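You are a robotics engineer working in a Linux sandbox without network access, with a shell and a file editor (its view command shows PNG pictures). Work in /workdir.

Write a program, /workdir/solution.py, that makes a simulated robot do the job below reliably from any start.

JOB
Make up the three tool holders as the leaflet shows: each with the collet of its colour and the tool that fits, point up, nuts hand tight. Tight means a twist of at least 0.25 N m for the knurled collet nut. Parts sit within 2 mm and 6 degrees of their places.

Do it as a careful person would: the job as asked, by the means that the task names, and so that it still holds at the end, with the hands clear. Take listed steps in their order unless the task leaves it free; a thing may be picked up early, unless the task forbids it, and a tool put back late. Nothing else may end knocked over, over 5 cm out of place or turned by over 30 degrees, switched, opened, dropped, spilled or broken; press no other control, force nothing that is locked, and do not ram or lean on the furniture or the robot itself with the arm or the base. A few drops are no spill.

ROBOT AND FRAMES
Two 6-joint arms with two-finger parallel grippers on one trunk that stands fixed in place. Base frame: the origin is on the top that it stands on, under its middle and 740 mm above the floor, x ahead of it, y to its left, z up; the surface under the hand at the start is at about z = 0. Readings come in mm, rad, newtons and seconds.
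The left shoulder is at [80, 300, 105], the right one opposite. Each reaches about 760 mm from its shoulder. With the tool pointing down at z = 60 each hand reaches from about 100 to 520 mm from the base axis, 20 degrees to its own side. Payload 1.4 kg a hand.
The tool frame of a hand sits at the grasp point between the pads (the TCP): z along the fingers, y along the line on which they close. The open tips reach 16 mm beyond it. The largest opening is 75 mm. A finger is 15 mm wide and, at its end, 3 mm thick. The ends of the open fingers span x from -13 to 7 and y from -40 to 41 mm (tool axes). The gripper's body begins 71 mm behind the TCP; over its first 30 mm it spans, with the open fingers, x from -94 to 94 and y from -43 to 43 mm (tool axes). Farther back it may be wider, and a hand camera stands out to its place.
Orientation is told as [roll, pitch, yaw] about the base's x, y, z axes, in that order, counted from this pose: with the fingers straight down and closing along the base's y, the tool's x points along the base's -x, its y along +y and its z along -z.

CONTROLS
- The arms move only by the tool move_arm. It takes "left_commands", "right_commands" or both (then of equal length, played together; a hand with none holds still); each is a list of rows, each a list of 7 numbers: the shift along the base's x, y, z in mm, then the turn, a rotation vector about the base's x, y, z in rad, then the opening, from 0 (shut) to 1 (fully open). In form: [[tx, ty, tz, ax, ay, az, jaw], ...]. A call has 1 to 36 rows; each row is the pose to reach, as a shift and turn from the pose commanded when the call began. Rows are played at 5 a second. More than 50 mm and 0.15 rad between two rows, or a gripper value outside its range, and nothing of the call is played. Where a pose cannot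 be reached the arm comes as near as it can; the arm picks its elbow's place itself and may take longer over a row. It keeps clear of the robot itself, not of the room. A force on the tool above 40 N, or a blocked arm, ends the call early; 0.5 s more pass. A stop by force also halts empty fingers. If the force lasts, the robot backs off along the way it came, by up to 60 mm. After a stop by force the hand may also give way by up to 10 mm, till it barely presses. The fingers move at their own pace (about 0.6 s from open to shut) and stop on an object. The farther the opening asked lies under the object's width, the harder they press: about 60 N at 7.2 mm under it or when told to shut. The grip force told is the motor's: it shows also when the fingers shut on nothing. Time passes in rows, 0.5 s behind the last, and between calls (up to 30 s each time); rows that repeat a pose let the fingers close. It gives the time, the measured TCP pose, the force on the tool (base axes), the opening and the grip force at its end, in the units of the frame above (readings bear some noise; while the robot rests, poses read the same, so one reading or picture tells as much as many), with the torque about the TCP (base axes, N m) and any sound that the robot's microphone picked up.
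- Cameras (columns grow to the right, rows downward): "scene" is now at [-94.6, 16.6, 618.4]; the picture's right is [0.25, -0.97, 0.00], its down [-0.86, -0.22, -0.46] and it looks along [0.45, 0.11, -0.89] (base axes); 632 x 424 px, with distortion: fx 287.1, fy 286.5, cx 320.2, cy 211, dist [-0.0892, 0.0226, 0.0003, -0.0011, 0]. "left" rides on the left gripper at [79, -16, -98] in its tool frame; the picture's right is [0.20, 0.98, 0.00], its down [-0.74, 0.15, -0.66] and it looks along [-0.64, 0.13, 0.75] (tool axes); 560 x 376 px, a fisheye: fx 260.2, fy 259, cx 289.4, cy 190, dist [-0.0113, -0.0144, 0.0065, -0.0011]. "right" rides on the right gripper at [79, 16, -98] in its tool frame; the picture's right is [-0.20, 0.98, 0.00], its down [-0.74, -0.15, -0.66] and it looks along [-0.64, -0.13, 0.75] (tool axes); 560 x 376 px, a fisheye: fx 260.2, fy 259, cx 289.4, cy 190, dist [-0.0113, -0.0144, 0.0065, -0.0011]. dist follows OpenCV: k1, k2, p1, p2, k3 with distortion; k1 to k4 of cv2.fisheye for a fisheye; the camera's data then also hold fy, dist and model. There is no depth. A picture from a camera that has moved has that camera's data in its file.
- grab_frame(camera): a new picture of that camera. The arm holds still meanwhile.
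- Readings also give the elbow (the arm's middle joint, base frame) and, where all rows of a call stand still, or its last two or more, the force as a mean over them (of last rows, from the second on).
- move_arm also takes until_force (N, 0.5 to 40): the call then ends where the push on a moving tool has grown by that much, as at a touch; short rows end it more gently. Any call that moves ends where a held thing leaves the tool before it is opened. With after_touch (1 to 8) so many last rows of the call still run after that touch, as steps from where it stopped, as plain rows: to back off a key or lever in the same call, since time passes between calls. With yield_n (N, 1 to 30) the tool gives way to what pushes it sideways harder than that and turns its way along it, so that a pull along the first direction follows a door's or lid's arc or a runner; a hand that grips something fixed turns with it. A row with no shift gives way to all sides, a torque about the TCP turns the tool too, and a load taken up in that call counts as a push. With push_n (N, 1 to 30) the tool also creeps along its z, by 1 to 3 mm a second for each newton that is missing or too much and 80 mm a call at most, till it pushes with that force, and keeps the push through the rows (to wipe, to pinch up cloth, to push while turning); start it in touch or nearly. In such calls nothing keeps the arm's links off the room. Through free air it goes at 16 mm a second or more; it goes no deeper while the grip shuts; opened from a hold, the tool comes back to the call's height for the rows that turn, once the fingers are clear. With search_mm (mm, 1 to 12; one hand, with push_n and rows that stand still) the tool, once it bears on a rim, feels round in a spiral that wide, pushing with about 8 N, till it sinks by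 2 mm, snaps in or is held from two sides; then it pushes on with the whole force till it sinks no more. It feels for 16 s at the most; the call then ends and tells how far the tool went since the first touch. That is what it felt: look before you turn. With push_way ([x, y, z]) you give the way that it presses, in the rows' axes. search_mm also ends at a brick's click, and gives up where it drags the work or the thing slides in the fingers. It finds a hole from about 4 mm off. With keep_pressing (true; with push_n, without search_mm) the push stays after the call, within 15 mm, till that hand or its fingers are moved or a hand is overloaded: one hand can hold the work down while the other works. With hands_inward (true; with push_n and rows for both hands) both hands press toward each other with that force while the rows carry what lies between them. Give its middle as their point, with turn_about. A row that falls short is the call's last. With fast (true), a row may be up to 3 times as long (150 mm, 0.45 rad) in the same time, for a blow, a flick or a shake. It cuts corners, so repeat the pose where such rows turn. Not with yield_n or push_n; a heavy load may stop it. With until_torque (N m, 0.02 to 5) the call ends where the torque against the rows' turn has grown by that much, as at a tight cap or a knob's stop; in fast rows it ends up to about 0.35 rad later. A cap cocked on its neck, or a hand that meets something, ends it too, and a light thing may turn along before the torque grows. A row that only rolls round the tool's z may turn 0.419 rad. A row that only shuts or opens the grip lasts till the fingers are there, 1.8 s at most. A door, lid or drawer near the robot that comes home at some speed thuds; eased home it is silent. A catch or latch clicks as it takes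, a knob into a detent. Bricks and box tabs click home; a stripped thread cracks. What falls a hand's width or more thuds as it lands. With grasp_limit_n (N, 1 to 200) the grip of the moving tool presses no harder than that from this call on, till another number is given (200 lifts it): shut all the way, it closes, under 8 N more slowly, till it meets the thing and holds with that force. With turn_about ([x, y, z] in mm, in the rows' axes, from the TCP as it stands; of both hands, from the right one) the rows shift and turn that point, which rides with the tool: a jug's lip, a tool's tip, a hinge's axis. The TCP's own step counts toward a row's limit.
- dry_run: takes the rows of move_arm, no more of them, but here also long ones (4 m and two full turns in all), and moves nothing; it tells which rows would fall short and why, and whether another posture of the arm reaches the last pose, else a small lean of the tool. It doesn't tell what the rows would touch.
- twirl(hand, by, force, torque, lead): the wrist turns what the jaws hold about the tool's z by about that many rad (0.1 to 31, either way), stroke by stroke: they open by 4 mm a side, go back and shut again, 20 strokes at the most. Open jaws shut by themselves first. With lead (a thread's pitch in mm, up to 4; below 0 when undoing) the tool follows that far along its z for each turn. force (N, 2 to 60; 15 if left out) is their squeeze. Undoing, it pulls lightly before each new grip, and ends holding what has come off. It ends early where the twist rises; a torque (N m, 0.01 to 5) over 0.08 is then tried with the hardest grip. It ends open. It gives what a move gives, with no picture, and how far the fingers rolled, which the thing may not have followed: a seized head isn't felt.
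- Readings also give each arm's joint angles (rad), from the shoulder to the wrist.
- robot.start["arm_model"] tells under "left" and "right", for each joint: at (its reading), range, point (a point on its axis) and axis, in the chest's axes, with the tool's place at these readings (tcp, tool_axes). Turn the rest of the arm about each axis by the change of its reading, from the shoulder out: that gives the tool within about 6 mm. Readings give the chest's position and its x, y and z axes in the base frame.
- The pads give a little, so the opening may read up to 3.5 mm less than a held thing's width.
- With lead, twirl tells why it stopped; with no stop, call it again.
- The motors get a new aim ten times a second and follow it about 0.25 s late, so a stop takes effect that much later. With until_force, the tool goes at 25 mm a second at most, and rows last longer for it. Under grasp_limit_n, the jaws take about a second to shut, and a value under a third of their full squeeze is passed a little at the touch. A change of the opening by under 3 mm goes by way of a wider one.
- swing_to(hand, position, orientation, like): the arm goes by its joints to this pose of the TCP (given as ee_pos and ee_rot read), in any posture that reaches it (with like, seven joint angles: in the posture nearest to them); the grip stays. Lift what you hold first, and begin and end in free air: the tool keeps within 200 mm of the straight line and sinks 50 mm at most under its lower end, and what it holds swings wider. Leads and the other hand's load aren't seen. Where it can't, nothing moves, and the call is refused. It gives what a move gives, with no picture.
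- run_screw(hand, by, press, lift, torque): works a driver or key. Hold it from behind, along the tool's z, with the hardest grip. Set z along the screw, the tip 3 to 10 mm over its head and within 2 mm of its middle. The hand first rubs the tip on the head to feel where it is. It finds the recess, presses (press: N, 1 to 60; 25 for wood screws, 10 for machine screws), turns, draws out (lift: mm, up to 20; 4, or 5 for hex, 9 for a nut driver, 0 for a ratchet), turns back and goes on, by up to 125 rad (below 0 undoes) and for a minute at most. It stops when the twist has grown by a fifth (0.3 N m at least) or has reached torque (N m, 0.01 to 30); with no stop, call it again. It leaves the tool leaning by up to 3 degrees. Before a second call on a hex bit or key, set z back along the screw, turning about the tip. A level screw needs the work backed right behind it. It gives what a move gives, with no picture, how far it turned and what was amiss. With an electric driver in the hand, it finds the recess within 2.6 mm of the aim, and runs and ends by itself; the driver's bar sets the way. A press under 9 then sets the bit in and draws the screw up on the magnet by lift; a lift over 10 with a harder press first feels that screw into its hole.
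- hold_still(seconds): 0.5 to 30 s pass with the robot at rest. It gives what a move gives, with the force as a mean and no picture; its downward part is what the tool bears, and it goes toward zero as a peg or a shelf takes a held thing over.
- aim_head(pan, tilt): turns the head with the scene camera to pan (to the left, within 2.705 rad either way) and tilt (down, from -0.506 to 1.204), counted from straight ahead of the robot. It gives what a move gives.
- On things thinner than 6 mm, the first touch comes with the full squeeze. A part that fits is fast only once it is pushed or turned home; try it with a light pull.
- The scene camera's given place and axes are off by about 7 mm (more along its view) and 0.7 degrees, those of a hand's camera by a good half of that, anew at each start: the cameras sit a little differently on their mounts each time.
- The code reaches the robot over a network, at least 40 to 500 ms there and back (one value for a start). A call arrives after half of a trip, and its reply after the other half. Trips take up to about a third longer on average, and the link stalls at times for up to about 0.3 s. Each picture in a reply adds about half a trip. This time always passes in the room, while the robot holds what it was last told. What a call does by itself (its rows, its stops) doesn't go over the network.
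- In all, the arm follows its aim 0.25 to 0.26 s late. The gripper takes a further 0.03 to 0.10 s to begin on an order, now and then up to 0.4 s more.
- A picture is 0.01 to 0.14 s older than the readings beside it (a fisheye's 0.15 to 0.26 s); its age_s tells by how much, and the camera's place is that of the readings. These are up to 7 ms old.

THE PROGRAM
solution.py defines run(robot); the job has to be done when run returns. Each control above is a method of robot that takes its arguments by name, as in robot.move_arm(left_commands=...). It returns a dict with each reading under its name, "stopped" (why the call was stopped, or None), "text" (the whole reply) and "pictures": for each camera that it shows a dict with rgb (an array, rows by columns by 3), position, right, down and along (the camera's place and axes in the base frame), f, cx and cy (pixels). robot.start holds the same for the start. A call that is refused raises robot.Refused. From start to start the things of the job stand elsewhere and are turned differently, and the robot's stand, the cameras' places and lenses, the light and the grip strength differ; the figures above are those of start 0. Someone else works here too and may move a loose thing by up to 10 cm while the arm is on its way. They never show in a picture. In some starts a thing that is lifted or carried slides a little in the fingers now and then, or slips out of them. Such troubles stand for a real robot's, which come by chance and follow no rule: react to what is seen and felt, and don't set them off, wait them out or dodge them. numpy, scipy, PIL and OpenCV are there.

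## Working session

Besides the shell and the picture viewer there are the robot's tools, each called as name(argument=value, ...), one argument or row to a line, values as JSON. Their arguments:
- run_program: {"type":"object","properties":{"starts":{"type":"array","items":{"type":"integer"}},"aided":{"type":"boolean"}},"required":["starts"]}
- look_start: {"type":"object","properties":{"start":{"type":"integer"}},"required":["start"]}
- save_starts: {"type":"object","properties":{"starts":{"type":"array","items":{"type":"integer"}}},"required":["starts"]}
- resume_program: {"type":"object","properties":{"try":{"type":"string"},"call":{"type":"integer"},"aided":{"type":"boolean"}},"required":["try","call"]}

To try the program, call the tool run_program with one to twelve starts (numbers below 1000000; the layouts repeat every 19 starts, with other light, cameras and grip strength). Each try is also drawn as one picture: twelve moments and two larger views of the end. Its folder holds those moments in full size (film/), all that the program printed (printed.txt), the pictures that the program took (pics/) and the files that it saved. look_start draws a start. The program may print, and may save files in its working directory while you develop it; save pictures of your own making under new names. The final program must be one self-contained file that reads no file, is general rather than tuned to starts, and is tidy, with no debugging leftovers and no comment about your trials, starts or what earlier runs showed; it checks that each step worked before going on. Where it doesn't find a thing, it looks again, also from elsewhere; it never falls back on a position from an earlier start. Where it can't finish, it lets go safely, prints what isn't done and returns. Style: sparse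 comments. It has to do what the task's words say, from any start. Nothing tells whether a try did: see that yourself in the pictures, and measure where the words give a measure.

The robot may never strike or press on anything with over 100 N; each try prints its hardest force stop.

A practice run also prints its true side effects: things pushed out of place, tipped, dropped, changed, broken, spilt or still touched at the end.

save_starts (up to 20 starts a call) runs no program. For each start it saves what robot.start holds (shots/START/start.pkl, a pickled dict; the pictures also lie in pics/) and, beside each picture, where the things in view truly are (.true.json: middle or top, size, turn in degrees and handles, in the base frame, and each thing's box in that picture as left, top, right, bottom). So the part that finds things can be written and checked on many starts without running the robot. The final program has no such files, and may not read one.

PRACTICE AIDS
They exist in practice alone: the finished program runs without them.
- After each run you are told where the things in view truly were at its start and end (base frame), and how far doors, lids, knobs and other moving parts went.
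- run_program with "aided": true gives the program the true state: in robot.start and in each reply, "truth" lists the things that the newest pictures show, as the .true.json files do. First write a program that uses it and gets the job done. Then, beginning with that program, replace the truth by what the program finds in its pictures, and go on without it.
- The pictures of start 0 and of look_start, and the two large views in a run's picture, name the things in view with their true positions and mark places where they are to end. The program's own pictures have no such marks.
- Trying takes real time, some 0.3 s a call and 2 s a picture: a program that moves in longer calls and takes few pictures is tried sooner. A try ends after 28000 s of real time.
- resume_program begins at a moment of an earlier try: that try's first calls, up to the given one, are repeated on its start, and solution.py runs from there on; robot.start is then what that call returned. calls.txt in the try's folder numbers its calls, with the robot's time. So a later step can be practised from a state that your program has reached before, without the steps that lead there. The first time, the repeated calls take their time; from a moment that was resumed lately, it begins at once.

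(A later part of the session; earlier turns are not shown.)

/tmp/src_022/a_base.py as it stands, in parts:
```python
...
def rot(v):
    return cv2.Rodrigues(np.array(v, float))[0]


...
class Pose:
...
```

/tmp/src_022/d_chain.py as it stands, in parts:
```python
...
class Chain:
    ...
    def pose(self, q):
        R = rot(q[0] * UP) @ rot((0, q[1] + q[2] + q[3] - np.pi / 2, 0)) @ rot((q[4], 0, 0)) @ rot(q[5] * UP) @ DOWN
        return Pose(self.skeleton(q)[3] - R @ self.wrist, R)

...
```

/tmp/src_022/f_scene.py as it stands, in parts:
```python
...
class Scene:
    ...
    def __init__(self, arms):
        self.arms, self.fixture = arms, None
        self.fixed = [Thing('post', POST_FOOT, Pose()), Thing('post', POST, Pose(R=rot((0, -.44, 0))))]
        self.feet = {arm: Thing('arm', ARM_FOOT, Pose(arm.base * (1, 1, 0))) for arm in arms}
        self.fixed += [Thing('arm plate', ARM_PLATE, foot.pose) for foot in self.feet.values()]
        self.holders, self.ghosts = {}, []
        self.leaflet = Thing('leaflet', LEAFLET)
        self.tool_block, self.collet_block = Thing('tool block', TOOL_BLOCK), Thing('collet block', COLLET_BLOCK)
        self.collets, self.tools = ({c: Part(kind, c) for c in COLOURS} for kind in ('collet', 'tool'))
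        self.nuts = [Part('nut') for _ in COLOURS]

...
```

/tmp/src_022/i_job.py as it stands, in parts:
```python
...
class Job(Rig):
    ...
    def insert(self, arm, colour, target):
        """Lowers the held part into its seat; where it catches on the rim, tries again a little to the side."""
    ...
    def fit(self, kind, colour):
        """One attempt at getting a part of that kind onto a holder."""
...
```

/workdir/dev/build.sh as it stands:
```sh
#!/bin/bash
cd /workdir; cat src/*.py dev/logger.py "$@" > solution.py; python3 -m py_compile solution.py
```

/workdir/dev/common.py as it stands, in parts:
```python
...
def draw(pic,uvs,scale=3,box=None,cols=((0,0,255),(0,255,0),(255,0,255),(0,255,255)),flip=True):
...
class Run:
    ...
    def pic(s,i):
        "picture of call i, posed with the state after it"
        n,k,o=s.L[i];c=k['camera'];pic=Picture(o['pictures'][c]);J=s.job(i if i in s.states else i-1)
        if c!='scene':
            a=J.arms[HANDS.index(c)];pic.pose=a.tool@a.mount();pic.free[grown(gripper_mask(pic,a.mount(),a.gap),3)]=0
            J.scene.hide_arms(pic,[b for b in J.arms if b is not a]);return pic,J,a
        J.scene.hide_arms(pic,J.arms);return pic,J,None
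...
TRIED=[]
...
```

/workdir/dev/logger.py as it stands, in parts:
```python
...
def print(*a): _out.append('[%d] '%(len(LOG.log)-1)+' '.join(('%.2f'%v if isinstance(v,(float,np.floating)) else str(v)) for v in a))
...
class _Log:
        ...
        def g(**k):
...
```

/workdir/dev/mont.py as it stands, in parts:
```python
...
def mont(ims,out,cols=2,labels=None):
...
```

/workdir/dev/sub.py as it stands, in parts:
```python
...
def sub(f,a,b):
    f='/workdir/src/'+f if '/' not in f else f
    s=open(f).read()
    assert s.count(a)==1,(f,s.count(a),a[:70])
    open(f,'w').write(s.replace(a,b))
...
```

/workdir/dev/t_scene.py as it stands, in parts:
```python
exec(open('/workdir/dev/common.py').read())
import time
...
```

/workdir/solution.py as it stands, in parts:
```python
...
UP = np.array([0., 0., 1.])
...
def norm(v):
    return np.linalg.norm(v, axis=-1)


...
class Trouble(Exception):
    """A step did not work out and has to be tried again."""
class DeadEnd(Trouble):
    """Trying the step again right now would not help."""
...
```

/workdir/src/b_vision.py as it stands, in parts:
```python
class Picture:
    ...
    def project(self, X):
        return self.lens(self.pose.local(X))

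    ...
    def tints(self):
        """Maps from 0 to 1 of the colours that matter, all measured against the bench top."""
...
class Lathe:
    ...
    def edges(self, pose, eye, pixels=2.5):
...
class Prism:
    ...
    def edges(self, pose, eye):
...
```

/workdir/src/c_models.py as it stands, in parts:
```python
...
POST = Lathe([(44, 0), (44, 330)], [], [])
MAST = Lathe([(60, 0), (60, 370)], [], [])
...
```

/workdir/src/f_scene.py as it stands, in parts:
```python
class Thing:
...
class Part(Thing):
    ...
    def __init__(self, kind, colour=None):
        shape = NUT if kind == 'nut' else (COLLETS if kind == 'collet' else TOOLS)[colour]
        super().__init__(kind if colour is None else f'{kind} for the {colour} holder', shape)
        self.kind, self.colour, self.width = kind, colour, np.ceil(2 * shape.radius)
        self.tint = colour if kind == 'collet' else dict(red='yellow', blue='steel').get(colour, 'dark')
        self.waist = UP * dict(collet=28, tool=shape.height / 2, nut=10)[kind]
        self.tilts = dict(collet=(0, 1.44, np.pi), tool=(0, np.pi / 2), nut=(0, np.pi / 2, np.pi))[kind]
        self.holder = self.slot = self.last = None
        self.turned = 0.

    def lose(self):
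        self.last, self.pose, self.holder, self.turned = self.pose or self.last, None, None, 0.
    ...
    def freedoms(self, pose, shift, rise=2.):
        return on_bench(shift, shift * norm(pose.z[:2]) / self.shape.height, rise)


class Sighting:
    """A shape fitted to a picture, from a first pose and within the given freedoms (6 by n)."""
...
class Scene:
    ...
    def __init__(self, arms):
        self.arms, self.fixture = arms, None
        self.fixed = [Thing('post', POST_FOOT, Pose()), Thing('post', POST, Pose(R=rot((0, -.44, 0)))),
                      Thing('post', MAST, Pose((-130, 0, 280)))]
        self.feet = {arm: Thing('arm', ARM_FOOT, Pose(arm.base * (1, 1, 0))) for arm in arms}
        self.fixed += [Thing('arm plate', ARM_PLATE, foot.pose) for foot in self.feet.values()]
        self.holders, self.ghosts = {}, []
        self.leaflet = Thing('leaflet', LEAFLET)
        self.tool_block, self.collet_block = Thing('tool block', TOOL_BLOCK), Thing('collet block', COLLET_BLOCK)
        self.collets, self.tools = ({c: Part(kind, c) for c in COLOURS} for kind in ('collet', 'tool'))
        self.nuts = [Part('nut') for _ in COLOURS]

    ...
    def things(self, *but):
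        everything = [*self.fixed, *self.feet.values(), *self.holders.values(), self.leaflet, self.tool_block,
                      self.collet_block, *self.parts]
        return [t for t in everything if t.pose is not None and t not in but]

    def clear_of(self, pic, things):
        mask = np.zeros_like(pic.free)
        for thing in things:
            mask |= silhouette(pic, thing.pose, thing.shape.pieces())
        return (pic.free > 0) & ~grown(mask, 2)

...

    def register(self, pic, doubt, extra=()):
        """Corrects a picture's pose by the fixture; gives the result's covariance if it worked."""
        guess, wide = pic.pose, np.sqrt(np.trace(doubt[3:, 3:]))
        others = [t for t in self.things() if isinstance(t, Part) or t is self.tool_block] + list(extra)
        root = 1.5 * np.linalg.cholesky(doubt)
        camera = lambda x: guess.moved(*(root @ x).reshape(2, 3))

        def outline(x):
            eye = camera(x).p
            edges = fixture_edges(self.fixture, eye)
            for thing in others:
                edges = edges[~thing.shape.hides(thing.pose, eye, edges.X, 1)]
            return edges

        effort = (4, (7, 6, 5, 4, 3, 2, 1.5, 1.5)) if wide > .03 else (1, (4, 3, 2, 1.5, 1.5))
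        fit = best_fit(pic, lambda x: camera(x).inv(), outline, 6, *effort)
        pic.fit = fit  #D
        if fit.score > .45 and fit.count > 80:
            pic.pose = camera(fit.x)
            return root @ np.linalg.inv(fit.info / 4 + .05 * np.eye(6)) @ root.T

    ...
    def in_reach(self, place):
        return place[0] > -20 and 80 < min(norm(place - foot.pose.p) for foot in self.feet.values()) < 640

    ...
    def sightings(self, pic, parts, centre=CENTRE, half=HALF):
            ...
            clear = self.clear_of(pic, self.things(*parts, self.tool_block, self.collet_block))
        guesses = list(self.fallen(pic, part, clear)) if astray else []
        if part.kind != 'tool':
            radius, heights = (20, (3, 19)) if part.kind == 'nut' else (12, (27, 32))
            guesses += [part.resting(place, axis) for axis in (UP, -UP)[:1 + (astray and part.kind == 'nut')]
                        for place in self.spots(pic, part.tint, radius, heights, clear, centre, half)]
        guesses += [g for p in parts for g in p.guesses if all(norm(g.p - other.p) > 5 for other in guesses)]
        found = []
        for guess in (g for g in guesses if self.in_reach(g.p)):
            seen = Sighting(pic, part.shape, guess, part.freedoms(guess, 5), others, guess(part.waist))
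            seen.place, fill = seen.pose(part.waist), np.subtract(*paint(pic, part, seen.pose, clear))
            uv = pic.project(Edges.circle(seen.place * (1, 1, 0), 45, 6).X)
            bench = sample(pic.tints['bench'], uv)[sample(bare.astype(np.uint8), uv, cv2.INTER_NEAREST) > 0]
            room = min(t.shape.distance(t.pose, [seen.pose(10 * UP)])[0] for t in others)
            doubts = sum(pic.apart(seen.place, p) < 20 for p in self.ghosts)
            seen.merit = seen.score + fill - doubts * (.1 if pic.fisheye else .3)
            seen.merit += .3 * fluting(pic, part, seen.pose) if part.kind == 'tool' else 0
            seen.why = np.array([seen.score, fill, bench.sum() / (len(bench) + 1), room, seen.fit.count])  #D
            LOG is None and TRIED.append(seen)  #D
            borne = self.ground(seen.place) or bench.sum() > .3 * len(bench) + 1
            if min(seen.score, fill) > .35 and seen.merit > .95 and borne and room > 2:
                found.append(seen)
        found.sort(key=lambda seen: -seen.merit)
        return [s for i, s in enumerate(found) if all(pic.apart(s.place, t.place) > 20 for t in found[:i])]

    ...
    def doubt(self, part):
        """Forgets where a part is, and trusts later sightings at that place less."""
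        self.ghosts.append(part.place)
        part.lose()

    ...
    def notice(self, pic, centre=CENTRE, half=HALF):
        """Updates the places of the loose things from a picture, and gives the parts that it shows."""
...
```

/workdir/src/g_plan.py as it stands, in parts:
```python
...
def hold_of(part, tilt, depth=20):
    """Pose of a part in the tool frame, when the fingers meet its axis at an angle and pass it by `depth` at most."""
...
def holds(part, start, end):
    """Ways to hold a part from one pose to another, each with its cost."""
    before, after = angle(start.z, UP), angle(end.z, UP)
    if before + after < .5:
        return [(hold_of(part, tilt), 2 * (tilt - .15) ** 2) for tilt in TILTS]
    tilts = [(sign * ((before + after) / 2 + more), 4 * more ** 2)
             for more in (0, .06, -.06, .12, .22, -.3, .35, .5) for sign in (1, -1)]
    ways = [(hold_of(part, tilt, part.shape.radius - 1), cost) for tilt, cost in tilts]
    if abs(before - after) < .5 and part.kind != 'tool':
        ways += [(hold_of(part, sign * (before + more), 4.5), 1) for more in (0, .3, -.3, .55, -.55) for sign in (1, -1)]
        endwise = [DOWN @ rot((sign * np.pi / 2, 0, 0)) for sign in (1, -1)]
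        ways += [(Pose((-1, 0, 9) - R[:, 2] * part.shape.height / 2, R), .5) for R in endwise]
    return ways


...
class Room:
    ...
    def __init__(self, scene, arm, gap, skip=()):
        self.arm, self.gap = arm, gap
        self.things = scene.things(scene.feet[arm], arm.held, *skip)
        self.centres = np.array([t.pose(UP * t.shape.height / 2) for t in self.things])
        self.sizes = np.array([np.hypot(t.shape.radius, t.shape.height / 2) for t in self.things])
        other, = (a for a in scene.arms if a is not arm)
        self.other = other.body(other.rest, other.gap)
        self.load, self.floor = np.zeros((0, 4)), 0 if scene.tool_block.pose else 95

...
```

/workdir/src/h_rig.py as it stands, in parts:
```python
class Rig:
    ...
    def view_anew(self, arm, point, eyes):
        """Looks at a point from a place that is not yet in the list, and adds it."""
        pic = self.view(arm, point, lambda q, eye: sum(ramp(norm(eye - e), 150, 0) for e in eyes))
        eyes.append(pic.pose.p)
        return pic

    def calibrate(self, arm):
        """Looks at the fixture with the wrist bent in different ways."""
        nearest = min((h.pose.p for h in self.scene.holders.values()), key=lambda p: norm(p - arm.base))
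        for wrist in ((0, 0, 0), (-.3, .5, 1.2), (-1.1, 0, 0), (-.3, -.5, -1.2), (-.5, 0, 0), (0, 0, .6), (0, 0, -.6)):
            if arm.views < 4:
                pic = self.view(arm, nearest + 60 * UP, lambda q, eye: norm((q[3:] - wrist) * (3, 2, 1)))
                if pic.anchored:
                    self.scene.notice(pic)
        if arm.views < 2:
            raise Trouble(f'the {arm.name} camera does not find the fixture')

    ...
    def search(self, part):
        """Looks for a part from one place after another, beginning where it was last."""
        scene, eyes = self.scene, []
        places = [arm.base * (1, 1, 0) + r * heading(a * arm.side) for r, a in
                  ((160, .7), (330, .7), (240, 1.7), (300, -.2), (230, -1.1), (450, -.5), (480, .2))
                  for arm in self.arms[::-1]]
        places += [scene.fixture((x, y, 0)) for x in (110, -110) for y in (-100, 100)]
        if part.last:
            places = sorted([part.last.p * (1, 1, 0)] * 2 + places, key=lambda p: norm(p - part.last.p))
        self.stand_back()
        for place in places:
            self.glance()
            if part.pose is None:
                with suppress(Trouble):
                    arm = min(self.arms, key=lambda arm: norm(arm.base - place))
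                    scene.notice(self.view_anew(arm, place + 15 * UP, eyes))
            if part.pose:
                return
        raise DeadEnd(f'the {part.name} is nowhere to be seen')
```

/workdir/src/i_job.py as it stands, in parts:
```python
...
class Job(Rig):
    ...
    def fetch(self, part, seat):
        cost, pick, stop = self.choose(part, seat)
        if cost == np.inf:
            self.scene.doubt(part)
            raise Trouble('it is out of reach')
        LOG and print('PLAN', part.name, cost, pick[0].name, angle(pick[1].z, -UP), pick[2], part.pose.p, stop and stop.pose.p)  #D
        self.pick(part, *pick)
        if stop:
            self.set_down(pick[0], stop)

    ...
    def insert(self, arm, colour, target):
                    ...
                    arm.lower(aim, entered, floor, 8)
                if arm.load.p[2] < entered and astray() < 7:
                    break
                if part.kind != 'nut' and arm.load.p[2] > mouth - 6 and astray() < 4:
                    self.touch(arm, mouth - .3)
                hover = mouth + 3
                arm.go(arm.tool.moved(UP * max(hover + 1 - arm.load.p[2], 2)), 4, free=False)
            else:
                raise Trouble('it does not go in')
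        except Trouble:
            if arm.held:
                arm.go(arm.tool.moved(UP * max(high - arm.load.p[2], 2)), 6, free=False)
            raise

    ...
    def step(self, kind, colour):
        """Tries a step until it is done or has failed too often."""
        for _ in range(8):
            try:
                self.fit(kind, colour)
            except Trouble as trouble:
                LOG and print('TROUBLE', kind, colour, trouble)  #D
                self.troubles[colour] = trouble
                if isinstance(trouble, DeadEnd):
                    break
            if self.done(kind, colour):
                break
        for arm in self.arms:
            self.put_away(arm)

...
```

```bash
cd /workdir; grep -E "SLID|slipped" runs/01[6-9]*/log.txt runs/020*/log.txt | cut -c6-120; echo; for s in 0 1 2 3 4 6 7 10 12 15 16 63; do awk -v s=$s '/DROP/{d=NR} /slipped|SLID/{if(NR-d>3)print s,$0}' runs/022_start$s/log.txt | cut -c1-130; done
```

```text
016_start9/log.txt:[294] regard 1.55 2.23 [ 0.35  0.09 -0.37] SLID 0.35 err [-0.1 -0.   0.3] true [261, 2, 173] til
017_start10/log.txt:[130] regard 1.05 1.52 [ 0.06 -0.03 -1.94] SLID 0.25 err [ 1.7  0.8 -2.7] true [309, -1, 148] t
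017_start10/log.txt:[195] regard 0.58 1.10 [-3.18  0.62  0.05] SLID 0.35 err [ 1.5 -0.9  0.4] true [180, -379, 86] 
017_start15/log.txt:[36] regard 1.48 1.89 [ 1.21  0.02 -0.02] SLID 0.35 err [-1.   0.3  0.6] true [312, -2, 132] ti
017_start2/log.txt:[105] regard 1.28 1.55 [ 0.57 -0.18 -1.52] SLID 0.25 err [ 0.4 -0.4 -1.8] true [261, -250, 133] 
017_start2/log.txt:[190] regard 1.01 1.58 [ 2.74 -0.3   0.09] SLID 0.35 err [ 0.7 -0.1  0.4] true [259, -150, 151] 
017_start20/log.txt:[161] regard 1.10 2.24 [-0.13 -0.05 -4.19] SLID 0.25 err [-0.   1.   1.6] true [181, -234, 73] 
017_start28/log.txt:[58] TROUBLE collet yellow it slipped out of the fingers
017_start28/log.txt:[179] regard 0.24 0.49 [-0.17 -0.34  3.97] SLID 0.25 err [0.3 0.5 3.5] true [259, -102, 169] ti
017_start28/log.txt:[191] regard 0.09 0.85 [-2.54  0.03  0.11] SLID 0.35 err [ 0.9 -0.2  3.9] true [260, -100, 147]
017_start28/log.txt:[194] regard 0.51 0.86 [ 2.5  -0.11  0.01] SLID 0.35 err [0.4 0.8 3.4] true [260, -99, 148] til
017_start28/log.txt:[292] TROUBLE nut red it slipped out of the fingers
017_start28/log.txt:[422] regard 0.40 1.18 [ -0.47  -0.12 -14.48] SLID 0.25 err [ 1.6  0.6 -1.4] true [393, -210, 3
017_start28/log.txt:[422] regard 1.20 1.70 [-1.51  0.04  2.47] SLID 0.25 err [ 0.3 -0.2  1.1] true [393, -210, 39] 
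017_start4/log.txt:[258] regard 0.85 1.12 [  0.1    1.04 -21.97] SLID 0.25 err [ -0.7   0.2 -22.1] true [308, -201,
017_start4/log.txt:[264] regard 0.28 1.08 [-8.71  0.56  0.34] SLID 0.35 err [ -5.1  -0.8 -21.2] true [310, -201, 17
017_start4/log.txt:[270] regard 0.43 0.87 [-17.44   0.16   1.54] SLID 0.35 err [-11.2  -4.  -21.6] true [313, -200,
017_start5/log.txt:[96] TROUBLE collet blue it slipped out of the fingers
018_start20/log.txt:[67] regard 0.52 0.18 [-0.11  0.   -2.13] SLID 
018_start34/log.txt:[34] regard 0.57 0.57 [-0.22  0.22 -2.27] SLID 
018_start5/log.txt:[62] TROUBLE collet yellow it slipped out of the fingers
019_start28/log.txt:[152] regard 0.20 0.00 [  0.06   0.23 -10.48] SLID 
019_start28/log.txt:[188] regard 0.00 0.00 [-0. -0. 11.] SLID 
019_start33/log.txt:[167] regard 0.82 0.90 [ 8.1  -0.65  0.77] SLID 
019_start33/log.txt:[182] regard 0.66 0.77 [ 5.45 -0.54  0.39] SLID 
019_start33/log.txt:[438] regard 0.95 0.90 [-13.68   0.94   1.42] SLID 
020_start20/log.txt:[363] TROUBLE nut yellow it slipped out of the fingers
020_start35/log.txt:[32] TROUBLE collet red it slipped out of the fingers
020_start5/log.txt:[90] regard 0.68 [-0.16 -0.07 -2.36] SLID 
020_start8/log.txt:[91] regard 0.68 [-0.12  0.29 -2.26] SLID 
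020_start8/log.txt:[101] regard 0.63 [-0.03 -0.11 -2.05] SLID 

3 [56] regard 0.57 [ 2.96 -0.03 -0.27] SLID err [-0.9 -3.   1.7] true [395, 126, 43] tilt 75
3 [107] TROUBLE collet yellow it slipped out of the fingers
3 [132] TROUBLE collet yellow it slipped out of the fingers
3 [149] TROUBLE collet yellow it slipped out of the fingers
4 [130] touch [ 1.11 -0.88 -5.85] SLID
4 [136] regard 0.74 [-0.39  0.53  4.05] SLID err [ 0.3 -1.3 -1.4] true [310, -99, 125] tilt 4
6 [331] regard 0.30 [-0.22 -1.83  0.11] SLID err [-1.9  2.  -0.7] true [123, -107, 47] tilt 90
6 [431] regard 0.58 [-1.72 -0.06  2.31] SLID err [0.9 1.  3.1] true [366, -79, 50] tilt 1
10 [223] regard 0.45 [-2.83 -0.83 -0.71] SLID err [-0.2  1.4 -1.3] true [302, -194, 125] tilt 2
15 [210] regard 0.62 [ 2.69  0.16 -1.04] SLID err [-0.4  0.6 -0.5] true [305, -195, 127] tilt 7
```

```bash
cd /workdir; dev/p 022_start0 192 240 "look|glance"; echo; dev/p 022_start3 100 150 "look|glance"
```

```text
[192] DROP tool red 0 [ 355.51 -230.84   51.09]
[195] regard 0.05 [-0.03 -0.64 -0.02]  err [-2.5  2.5 22.5] true [315, 194, 149] tilt 7
[206] regard 0.26 [-0.04 -0.77 -0.02]  err [-3.2  0.5 20.4] true [314, 202, 144] tilt 7
[216] regard 0.34 [-0.04 -0.52 -0.01]  err [-2.9  0.9 20.6] true [314, 202, 144] tilt 6
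[226] regard 0.34 [-0.02 -0.18 -0.  ]  err [-2.   0.6 20.9] true [314, 203, 144] tilt 5
[226] hover (0, 0, 0) [  2.38   4.39 131.87] [-0.2  1.5  7.9]
[227]   sank [  6.14  12.34 127.5 ] [-1.5 -4.2  3.7]
[228]   sank [  6.15  12.83 127.56] [ 0.2  2.9 10.2]
[239] regard 0.43 [-0.03 -0.38 -0.  ]  err [ 0.6  0.1 23.6] true [318, 209, 133] tilt 7

[101] measure collet yellow 0.63 [-0.21 -0.03 -0.2 ] err [ 0.3 -0.1 -0.2] true [283, 147, 17] tilt 0
[104] measure collet yellow 0.64 [-0.12 -0.1  -0.11] err [ 1.2 -0.2 -0.1] true [282, 147, 17] tilt 0
[106] regard 0.62 [-0.01  0.24 -0.01]  err [0.7 0.1 0.3] true [282, 147, 61] tilt 0
[107] TROUBLE collet yellow it slipped out of the fingers
[108] TROUBLE collet yellow it is out of reach
[109] TROUBLE collet yellow it is out of reach
[110] PLAN collet yellow 2.87 left 0.65 -0.21 [261.35  95.76  -0.17] None
[112] TROUBLE collet yellow it is not where it was
[117] PLAN collet yellow 5.99 left 1.57 1.47 [279.57 121.37  10.41] [ 86.12 124.04   9.5 ]
[123] measure collet yellow 0.57 [ 0.57 -0.39  0.21] err [-0.4  0.1 -0.1] true [277, 101, 12] tilt 82
[129] measure collet yellow 0.71 [-0.32 -0.03  0.02] err [-0.8  0.1  0.7] true [277, 101, 11] tilt 82
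[131] regard 0.78 [ 0.07  0.05 -0.06]  err [-0.2  0.4  0.8] true [277, 101, 52] tilt 82
[132]   > stopped in row 9 (left hand): the held thing left the tool; the commanded pose is now the measured one
[132] TROUBLE collet yellow it slipped out of the fingers
[133] PLAN collet yellow 3.74 left 1.66 -3.14 [ 84.93 151.12   9.44] [ 127.76 -120.      9.5 ]
[138] measure collet yellow 0.64 [ 0.51  0.19 -0.22] err [ 0.2  1.3 -0.5] true [77, 165, 12] tilt 82
[144] measure collet yellow 0.61 [-0.23 -0.16 -0.27] err [-1.   1.2  0.4] true [78, 165, 11] tilt 82
[146] regard 0.53 [ 0.02  0.18 -0.03]  err [-0.8  0.4  0.3] true [78, 165, 54] tilt 82
[148] regard 0.62 [-0.08  0.06  0.1 ]  err [-1.5  0.6  0.1] true [109, -120, 52] tilt 83
[149]   > stopped in row 5 (left hand): the held thing left the tool; the commanded pose is now the measured one
[149] TROUBLE collet yellow it slipped out of the fingers
[150] PLAN collet yellow 0.42 right 0.94 0.00 [ 125.84 -124.99    9.75] None
```

```bash
cd /workdir; cat > /tmp/e.py <<'E'
import sys;sys.path.insert(0,'/workdir/dev')
from sub import *
f='f_scene.py'
sub(f,"seen.merit > .95 and borne and room > 2:","seen.merit > .95 + .2 * (part.kind == 'nut') and borne and room > 2:")
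sub(f,"def register(self, pic, doubt, extra=()):","def register(self, pic, doubt):")
sub(f," or t is self.tool_block] + list(extra)"," or t is self.tool_block]")
f='i_job.py'
sub(f,"""            self.scene.doubt(part)
            raise Trouble('it is out of reach')
""","""            if part not in self.inspect(part.place, part.eyes):
                self.scene.doubt(part)
            raise Trouble('it is out of reach')
""")
sub('f_scene.py',"        self.turned = 0.\n\n    def lose","        self.turned, self.eyes = 0., []\n\n    def lose")
sub('h_rig.py',"""    def calibrate(self, arm):""",'''    def inspect(self, point, eyes):
        """Looks at a point with the nearer hand, and gives the parts that show."""
        for arm in sorted(self.arms, key=lambda arm: norm(arm.base - point)):
            with suppress(Trouble):
                return self.scene.notice(self.view_anew(arm, point, eyes))
        return []

    def calibrate(self, arm):''')
sub('h_rig.py',"""                with suppress(Trouble):
                    arm = min(self.arms, key=lambda arm: norm(arm.base - place))
                    scene.notice(self.view_anew(arm, place + 15 * UP, eyes))
""","""                self.inspect(place + 15 * UP, eyes)
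""")
sub(f,"raise Trouble('it does not go in')","raise DeadEnd('it does not go in')")
sub(f,"        for _ in range(8):\n            try:","        for _ in range(10):\n            try:")
sub('g_plan.py',"""        ways += [(hold_of(part, sign * (before + more), 4.5), 1) for more in (0, .3, -.3, .55, -.55) for sign in (1, -1)]
""","""        ways += [(hold_of(part, sign * (before + more), 4.5), 1)
                 for more in (0, .3, -.3, .55, -.55) for sign in (1, -1)]
""")
E
python3 /tmp/e.py; python3 dev/t_scene.py | cut -c1-200; python3 dev/final.py; python3 -m pyflakes solution.py 2>&1 | head; dev/build.sh; cat dev/smoke.py | head -40
```

```text
0 fix [ 9. -4.] ryb 6 - - - miss red [178.  63.] miss yellow [199. 171.] miss blue [209. 451.] (hidden) miss dark [186. 238.] miss dark [424.  83.] miss dark [205. -57.] 2.2
1 fix [-3.  4.] ryb 0 - - - miss red [155. -57.] miss yellow [391.  65.] miss blue [395. -31.] miss dark [540. 249.] miss dark [369. 256.] miss dark [ 382. -238.] 2.3
2 fix [-2.  0.] ryb 0 - - - miss red [384.  25.] miss yellow [193. -57.] miss blue [ 348. -179.] miss dark [104. 107.] miss dark [111. -65.] miss dark [  19. -452.] 2.2
3 fix [3. 4.] ryb 3 - - - miss red [398.  88.] miss yellow [283. 147.] miss blue [ 213. -159.] miss dark [264. 292.] miss dark [350. 262.] miss dark [180. -74.] 2.0
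4 fix [-8.  1.] ryb 8 - - - miss red [96. 77.] miss yellow [428. 222.] miss blue [157.  79.] miss dark [374.  54.] miss dark [320. 328.] miss dark [ 426. -166.] 1.8
5 fix [0. 4.] ryb 0 - - - miss red [434. -99.] miss yellow [ 97. 130.] miss blue [337. 305.] miss dark [437. 271.] (hidden) miss dark [184. -60.] miss dark [ 511. -363.] (hidden) 1.9
6 fix [2. 8.] ryb 1 - - - miss red [438. -41.] miss yellow [407.  25.] miss blue [164.  46.] miss dark [368. -77.] miss dark [ 160. -255.] miss dark [  74. -565.] 1.8
7 fix [ 5. -1.] ryb 2 - - - miss red [ 356. -169.] miss yellow [361. -81.] miss blue [111.  48.] miss dark [ 75. 157.] miss dark [129. -30.] miss dark [ 153. -181.] 2.2
8 fix [-4.  6.] ryb 2 - - - miss red [394. 102.] miss yellow [ 182. -132.] miss blue [379. 204.] miss dark [386. 330.] miss dark [162. 141.] miss dark [ 444. -359.] 3.1
9 fix [13. -4.] ryb 1 - - - miss red [154. 238.] miss yellow [317. 185.] miss blue [ 120. -106.] miss dark [397. 154.] miss dark [339.  76.] miss dark [ 394. -207.] 2.5
10 fix [ 2. -2.] ryb 1 - - - miss red [462.  38.] miss yellow [515. 291.] (hidden) miss blue [104.  19.] miss dark [476. 123.] miss dark [557. 106.] miss dark [ 306. -376.] (hidden) 1.9
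11 fix [  6. -11.] ryb 6 - - - miss red [ 411. -169.] miss yellow [217.  76.] miss blue [390. 297.] miss dark [207. -31.] miss dark [403. -51.] miss dark [ 165. -104.] 1.9
12 fix [0. 0.] ryb 3 - - - miss red [175.  90.] miss yellow [380. 295.] miss blue [ 58. 479.] miss dark [425. 585.] (hidden) miss dark [340. 180.] miss dark [ 385. -147.] 2.6
13 fix [6. 8.] ryb 6 - - - miss red [ 387. -148.] miss yellow [113. -82.] miss blue [342. -71.] miss dark [468. 129.] miss dark [278. 294.] miss dark [ 158. -211.] 2.2
14 fix [0. 6.] ryb 2 - - - miss red [371. 163.] miss yellow [130.  33.] miss blue [462. -70.] miss dark [ 424. -145.] miss dark [394.  74.] miss dark [ 154. -190.] 1.8
15 fix [ -3. -14.] ryb 1 - - - miss red [ 393. -179.] miss yellow [375. 207.] miss blue [460. 270.] miss dark [406. -90.] miss dark [218. -94.] miss dark [ 401. -435.] (hidden) 2.1
16 fix [27. -3.] ryb 9 - - - miss red [ 426. -172.] miss yellow [438. -49.] miss blue [538.  57.] miss dark [167.  40.] miss dark [191. -56.] miss dark [ 400. -315.] 2.2
17 fix [-5. -8.] ryb 0 - - - miss red [249. -29.] miss yellow [552.  73.] miss blue [419. -99.] miss dark [266. 359.] miss dark [396. 129.] miss dark [ 389. -334.] 3.1
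18 fix [-3.  0.] ryb 1 - - - miss red [336. 317.] miss yellow [ 182. -100.] miss blue [417. -37.] miss dark [468. 188.] miss dark [124. -93.] miss dark [447. -94.] 2.2
python3.13: No module named pyflakes
# replays the vision steps of a logged try through the current code, to catch crashes
exec(open('/workdir/dev/common.py').read())
class Flutes:pass
R=Run('019_start28')
for i in (34,36,150,152,273,275):
    if R.L[i][0]!='grab_frame' or R.L[i][1]['camera']=='scene':continue
    pic,J,a=R.pic(i)
    if a.held:
        J.look=lambda arm:pic;h=a.hold.p;J.regard(a);print(i,a.held.name,a.hold.p-h)
        if a.held.kind=='tool':
            for d in (1,8):h=a.hold;J.touch(a,a.load.p[2]-d);print((h.inv()@a.hold).p,angle(h.z,a.hold.z))Traceback (most recent call last):
  File "/workdir/dev/t_scene.py", line 25, in <module>
    print(np.percentile(W,[0,5,50,95,100],axis=0))
          ~~~~~~~~~~~~~^^^^^^^^^^^^^^^^^^^^^^^^^^
    return _quantile_unchecked(
        a, q, axis, out, overwrite_input, method, keepdims, weights)
    return _ureduce(a,
                    func=_quantile_ureduce_func,
    ...<5 lines>...
                    overwrite_input=overwrite_input,
                    method=method)
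    r = func(a, **kwargs)
    result = _quantile(arr,
                       quantiles=q,
    ...<2 lines>...
                       out=out,
                       weights=wgt)
    slices_having_nans = np.isnan(arr[-1, ...])
                                  ~~~^^^^^^^^^
IndexError: index -1 is out of bounds for axis 0 with size 0
```

```bash
cd /workdir; cat > /tmp/e.py <<'E'
import sys;sys.path.insert(0,'/workdir/dev')
from sub import *
sub('f_scene.py',"""Thing('post', POST, Pose(R=rot((0, -.44, 0)))),
                      Thing('post', MAST, Pose((-130, 0, 280)))]
""","""Thing('post', POST, Pose(R=rot((0, -.44, 0))))]
""")
sub('g_plan.py',"arm.held, *skip)\n","arm.held, *skip) + [Thing('mast', MAST, Pose((-130, 0, 280)))]\n")
E
python3 /tmp/e.py; python3 dev/t_scene.py | cut -c1-200;  (timeout 550 python3 dev/t_plan.py 0 1 2 3 4 5 6 7 8 > /tmp/p1.txt 2>&1 &); timeout 550 python3 dev/t_plan.py 9 10 11 12 13 14 15 16 17 18 > /tmp/p2.txt 2>&1; sleep 5; cat /tmp/p1.txt /tmp/p2.txt | grep -E "TROUBLE|long|>|^6 "
```

```text
0 fix [ 9. -4.] ryb 6 2 1 1 miss blue [209. 451.] (hidden) 2.3
1 fix [-3.  4.] ryb 0 - 0 - miss dark [ 382. -238.] 2.4
2 fix [-2.  0.] ryb 0 - 1 - 2.2
3 fix [3. 4.] ryb 3 - 1 - 2.0
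4 fix [-8.  1.] ryb 8 - 0 - 1.9
5 fix [0. 4.] ryb 0 - 1 - miss dark [ 511. -363.] (hidden) 2.0
6 fix [2. 8.] ryb 1 - 0 - 2.1
7 fix [ 5. -1.] ryb 2 - 0 - 2.5
8 fix [-4.  6.] ryb 2 - 0 - 3.4
9 fix [13. -4.] ryb 1 - 1 - 2.6
10 fix [ 2. -2.] ryb 1 - 0 - miss yellow [515. 291.] (hidden) 2.1
11 fix [  6. -11.] ryb 6 - 1 - 2.2
12 fix [0. 0.] ryb 3 0 - 0 miss dark [425. 585.] (hidden) 3.0
13 fix [6. 8.] ryb 6 - 1 - 2.4
14 fix [0. 6.] ryb 2 - 0 - 2.0
15 fix [ -3. -14.] ryb 1 - 1 - miss dark [218. -94.] miss dark [ 401. -435.] (hidden) 2.3
16 fix [27. -3.] ryb 9 - 1 - 2.5
17 fix [-5. -8.] ryb 0 - 0 - 3.3
18 fix [-3.  0.] ryb 1 - 0 - 2.3
[[  0.61   0.43   0.81  12.6   13.57   0.04]
 [  0.66   0.76   0.87  40.88  26.01   0.24]
 [  0.78   0.85   0.98  69.61  34.34   0.91]
 [  0.89   0.94   0.98 127.75  49.57   2.38]
 [  0.91   0.96   0.98 177.32  54.8    3.55]]
6 r.20:.0 r.35:.0 r.20:.1 r.35:.2 r.35:.0 r.35:.0 r.20:.3 [r.00 2.8] l.80:1.0 (1.4) [r.00 2.8] r.35:.3 [r.00 2.8] 17
```

```bash
cd /workdir; cat > /tmp/a.py <<'E'
import sys;sys.argv=['','15'];exec(open('/workdir/dev/t_scene.py').read())
print([(t.place,t.why) for t in TRIED if norm(t.place-(218,-108,10))<30]);u,v=pic.project((218,-108,10)).astype(int);print(pic.free[v-12:v+13:4,u-12:u+13:4])
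E
python3 /tmp/a.py | tail -8; dev/build.sh
```

```text
[(array([ 208.3 , -103.85,    9.31]), array([ 0.41,  0.67,  0.98, 59.24, 24.34]))]
[[1 1 1 1 1 1 1]
 [1 1 1 1 1 1 1]
 [1 1 1 1 1 1 1]
 [1 1 1 1 1 1 1]
 [1 1 1 1 1 1 1]
 [1 1 1 1 1 1 1]
 [1 1 1 1 1 1 1]]
```

```bash
cd /workdir; cat >> /tmp/a.py <<'E'
t=[t for t in TRIED if norm(t.place-(218,-108,10))<30][0]
im=draw(pic,[pic.project(t.pose(t.fit.edges.X))],6,(u-40,v-40,u+40,v+40));cl=S.clear_of(pic,S.things())
d=cv2.resize(np.dstack([pic.tints['dark']*255,pic.tints['dark']*255,cl*120])[v-40:v+40,u-40:u+40].astype(np.uint8),None,fx=6,fy=6)
mont([im,d],'v/m.png',2,['',''])
E
python3 /tmp/a.py >/dev/null
```

```text
(no output)
```

View /workdir/v/m.png

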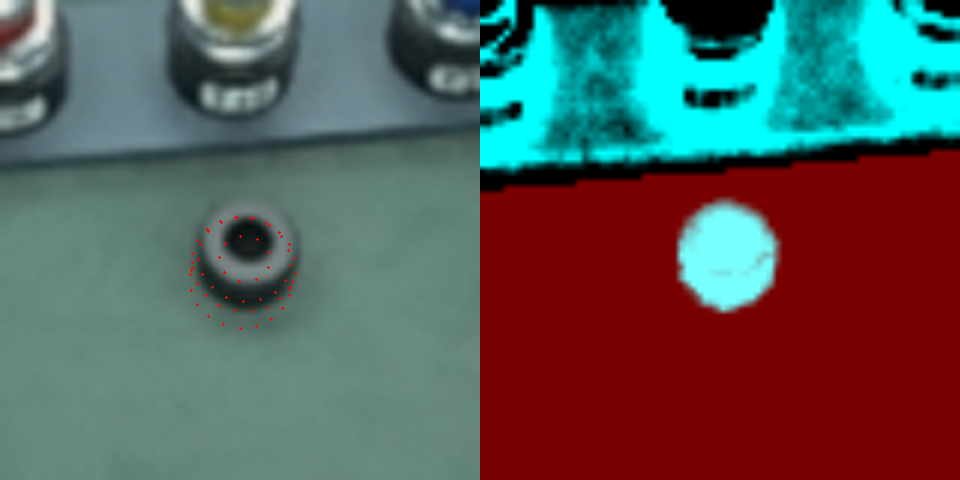

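```bash
cd /workdir; cat > /tmp/e.py <<'E'
import sys;sys.path.insert(0,'/workdir/dev')
from sub import *
sub('f_scene.py',"""        for guess in (g for g in guesses if self.in_reach(g.p)):
            seen = Sighting(pic, part.shape, guess, part.freedoms(guess, 5), others""","""        for guess, shift in product((g for g in guesses if self.in_reach(g.p)), (5,) if pic.fisheye else (1.5, 5)):
            seen = Sighting(pic, part.shape, guess, part.freedoms(guess, shift), others""")
E
python3 /tmp/e.py; python3 dev/t_scene.py | grep -E "miss|FALSE|\[\[" | cut -c1-200; dev/build.sh; python3 -c "print([(s,s%19) for s in (101,120,111,115,123,104,108,117,118,112,110,116)])"
```

```text
0 fix [ 9. -4.] ryb 6 2 1 1 miss blue [209. 451.] (hidden) 2.4
1 fix [-3.  4.] ryb 0 - 0 - miss dark [ 382. -238.] 2.4
5 fix [0. 4.] ryb 0 - 1 - miss dark [ 511. -363.] (hidden) 2.0
10 fix [ 2. -2.] ryb 1 - 0 - miss yellow [515. 291.] (hidden) 2.1
12 fix [0. 0.] ryb 3 0 - 0 miss dark [425. 585.] (hidden) 2.9
15 fix [ -3. -14.] ryb 1 - 1 - miss dark [ 401. -435.] (hidden) 2.3
[[  0.61   0.43   0.81  12.08  13.57   0.04]
[(101, 6), (120, 6), (111, 16), (115, 1), (123, 9), (104, 9), (108, 13), (117, 3), (118, 4), (112, 17), (110, 15), (116, 2)]
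```

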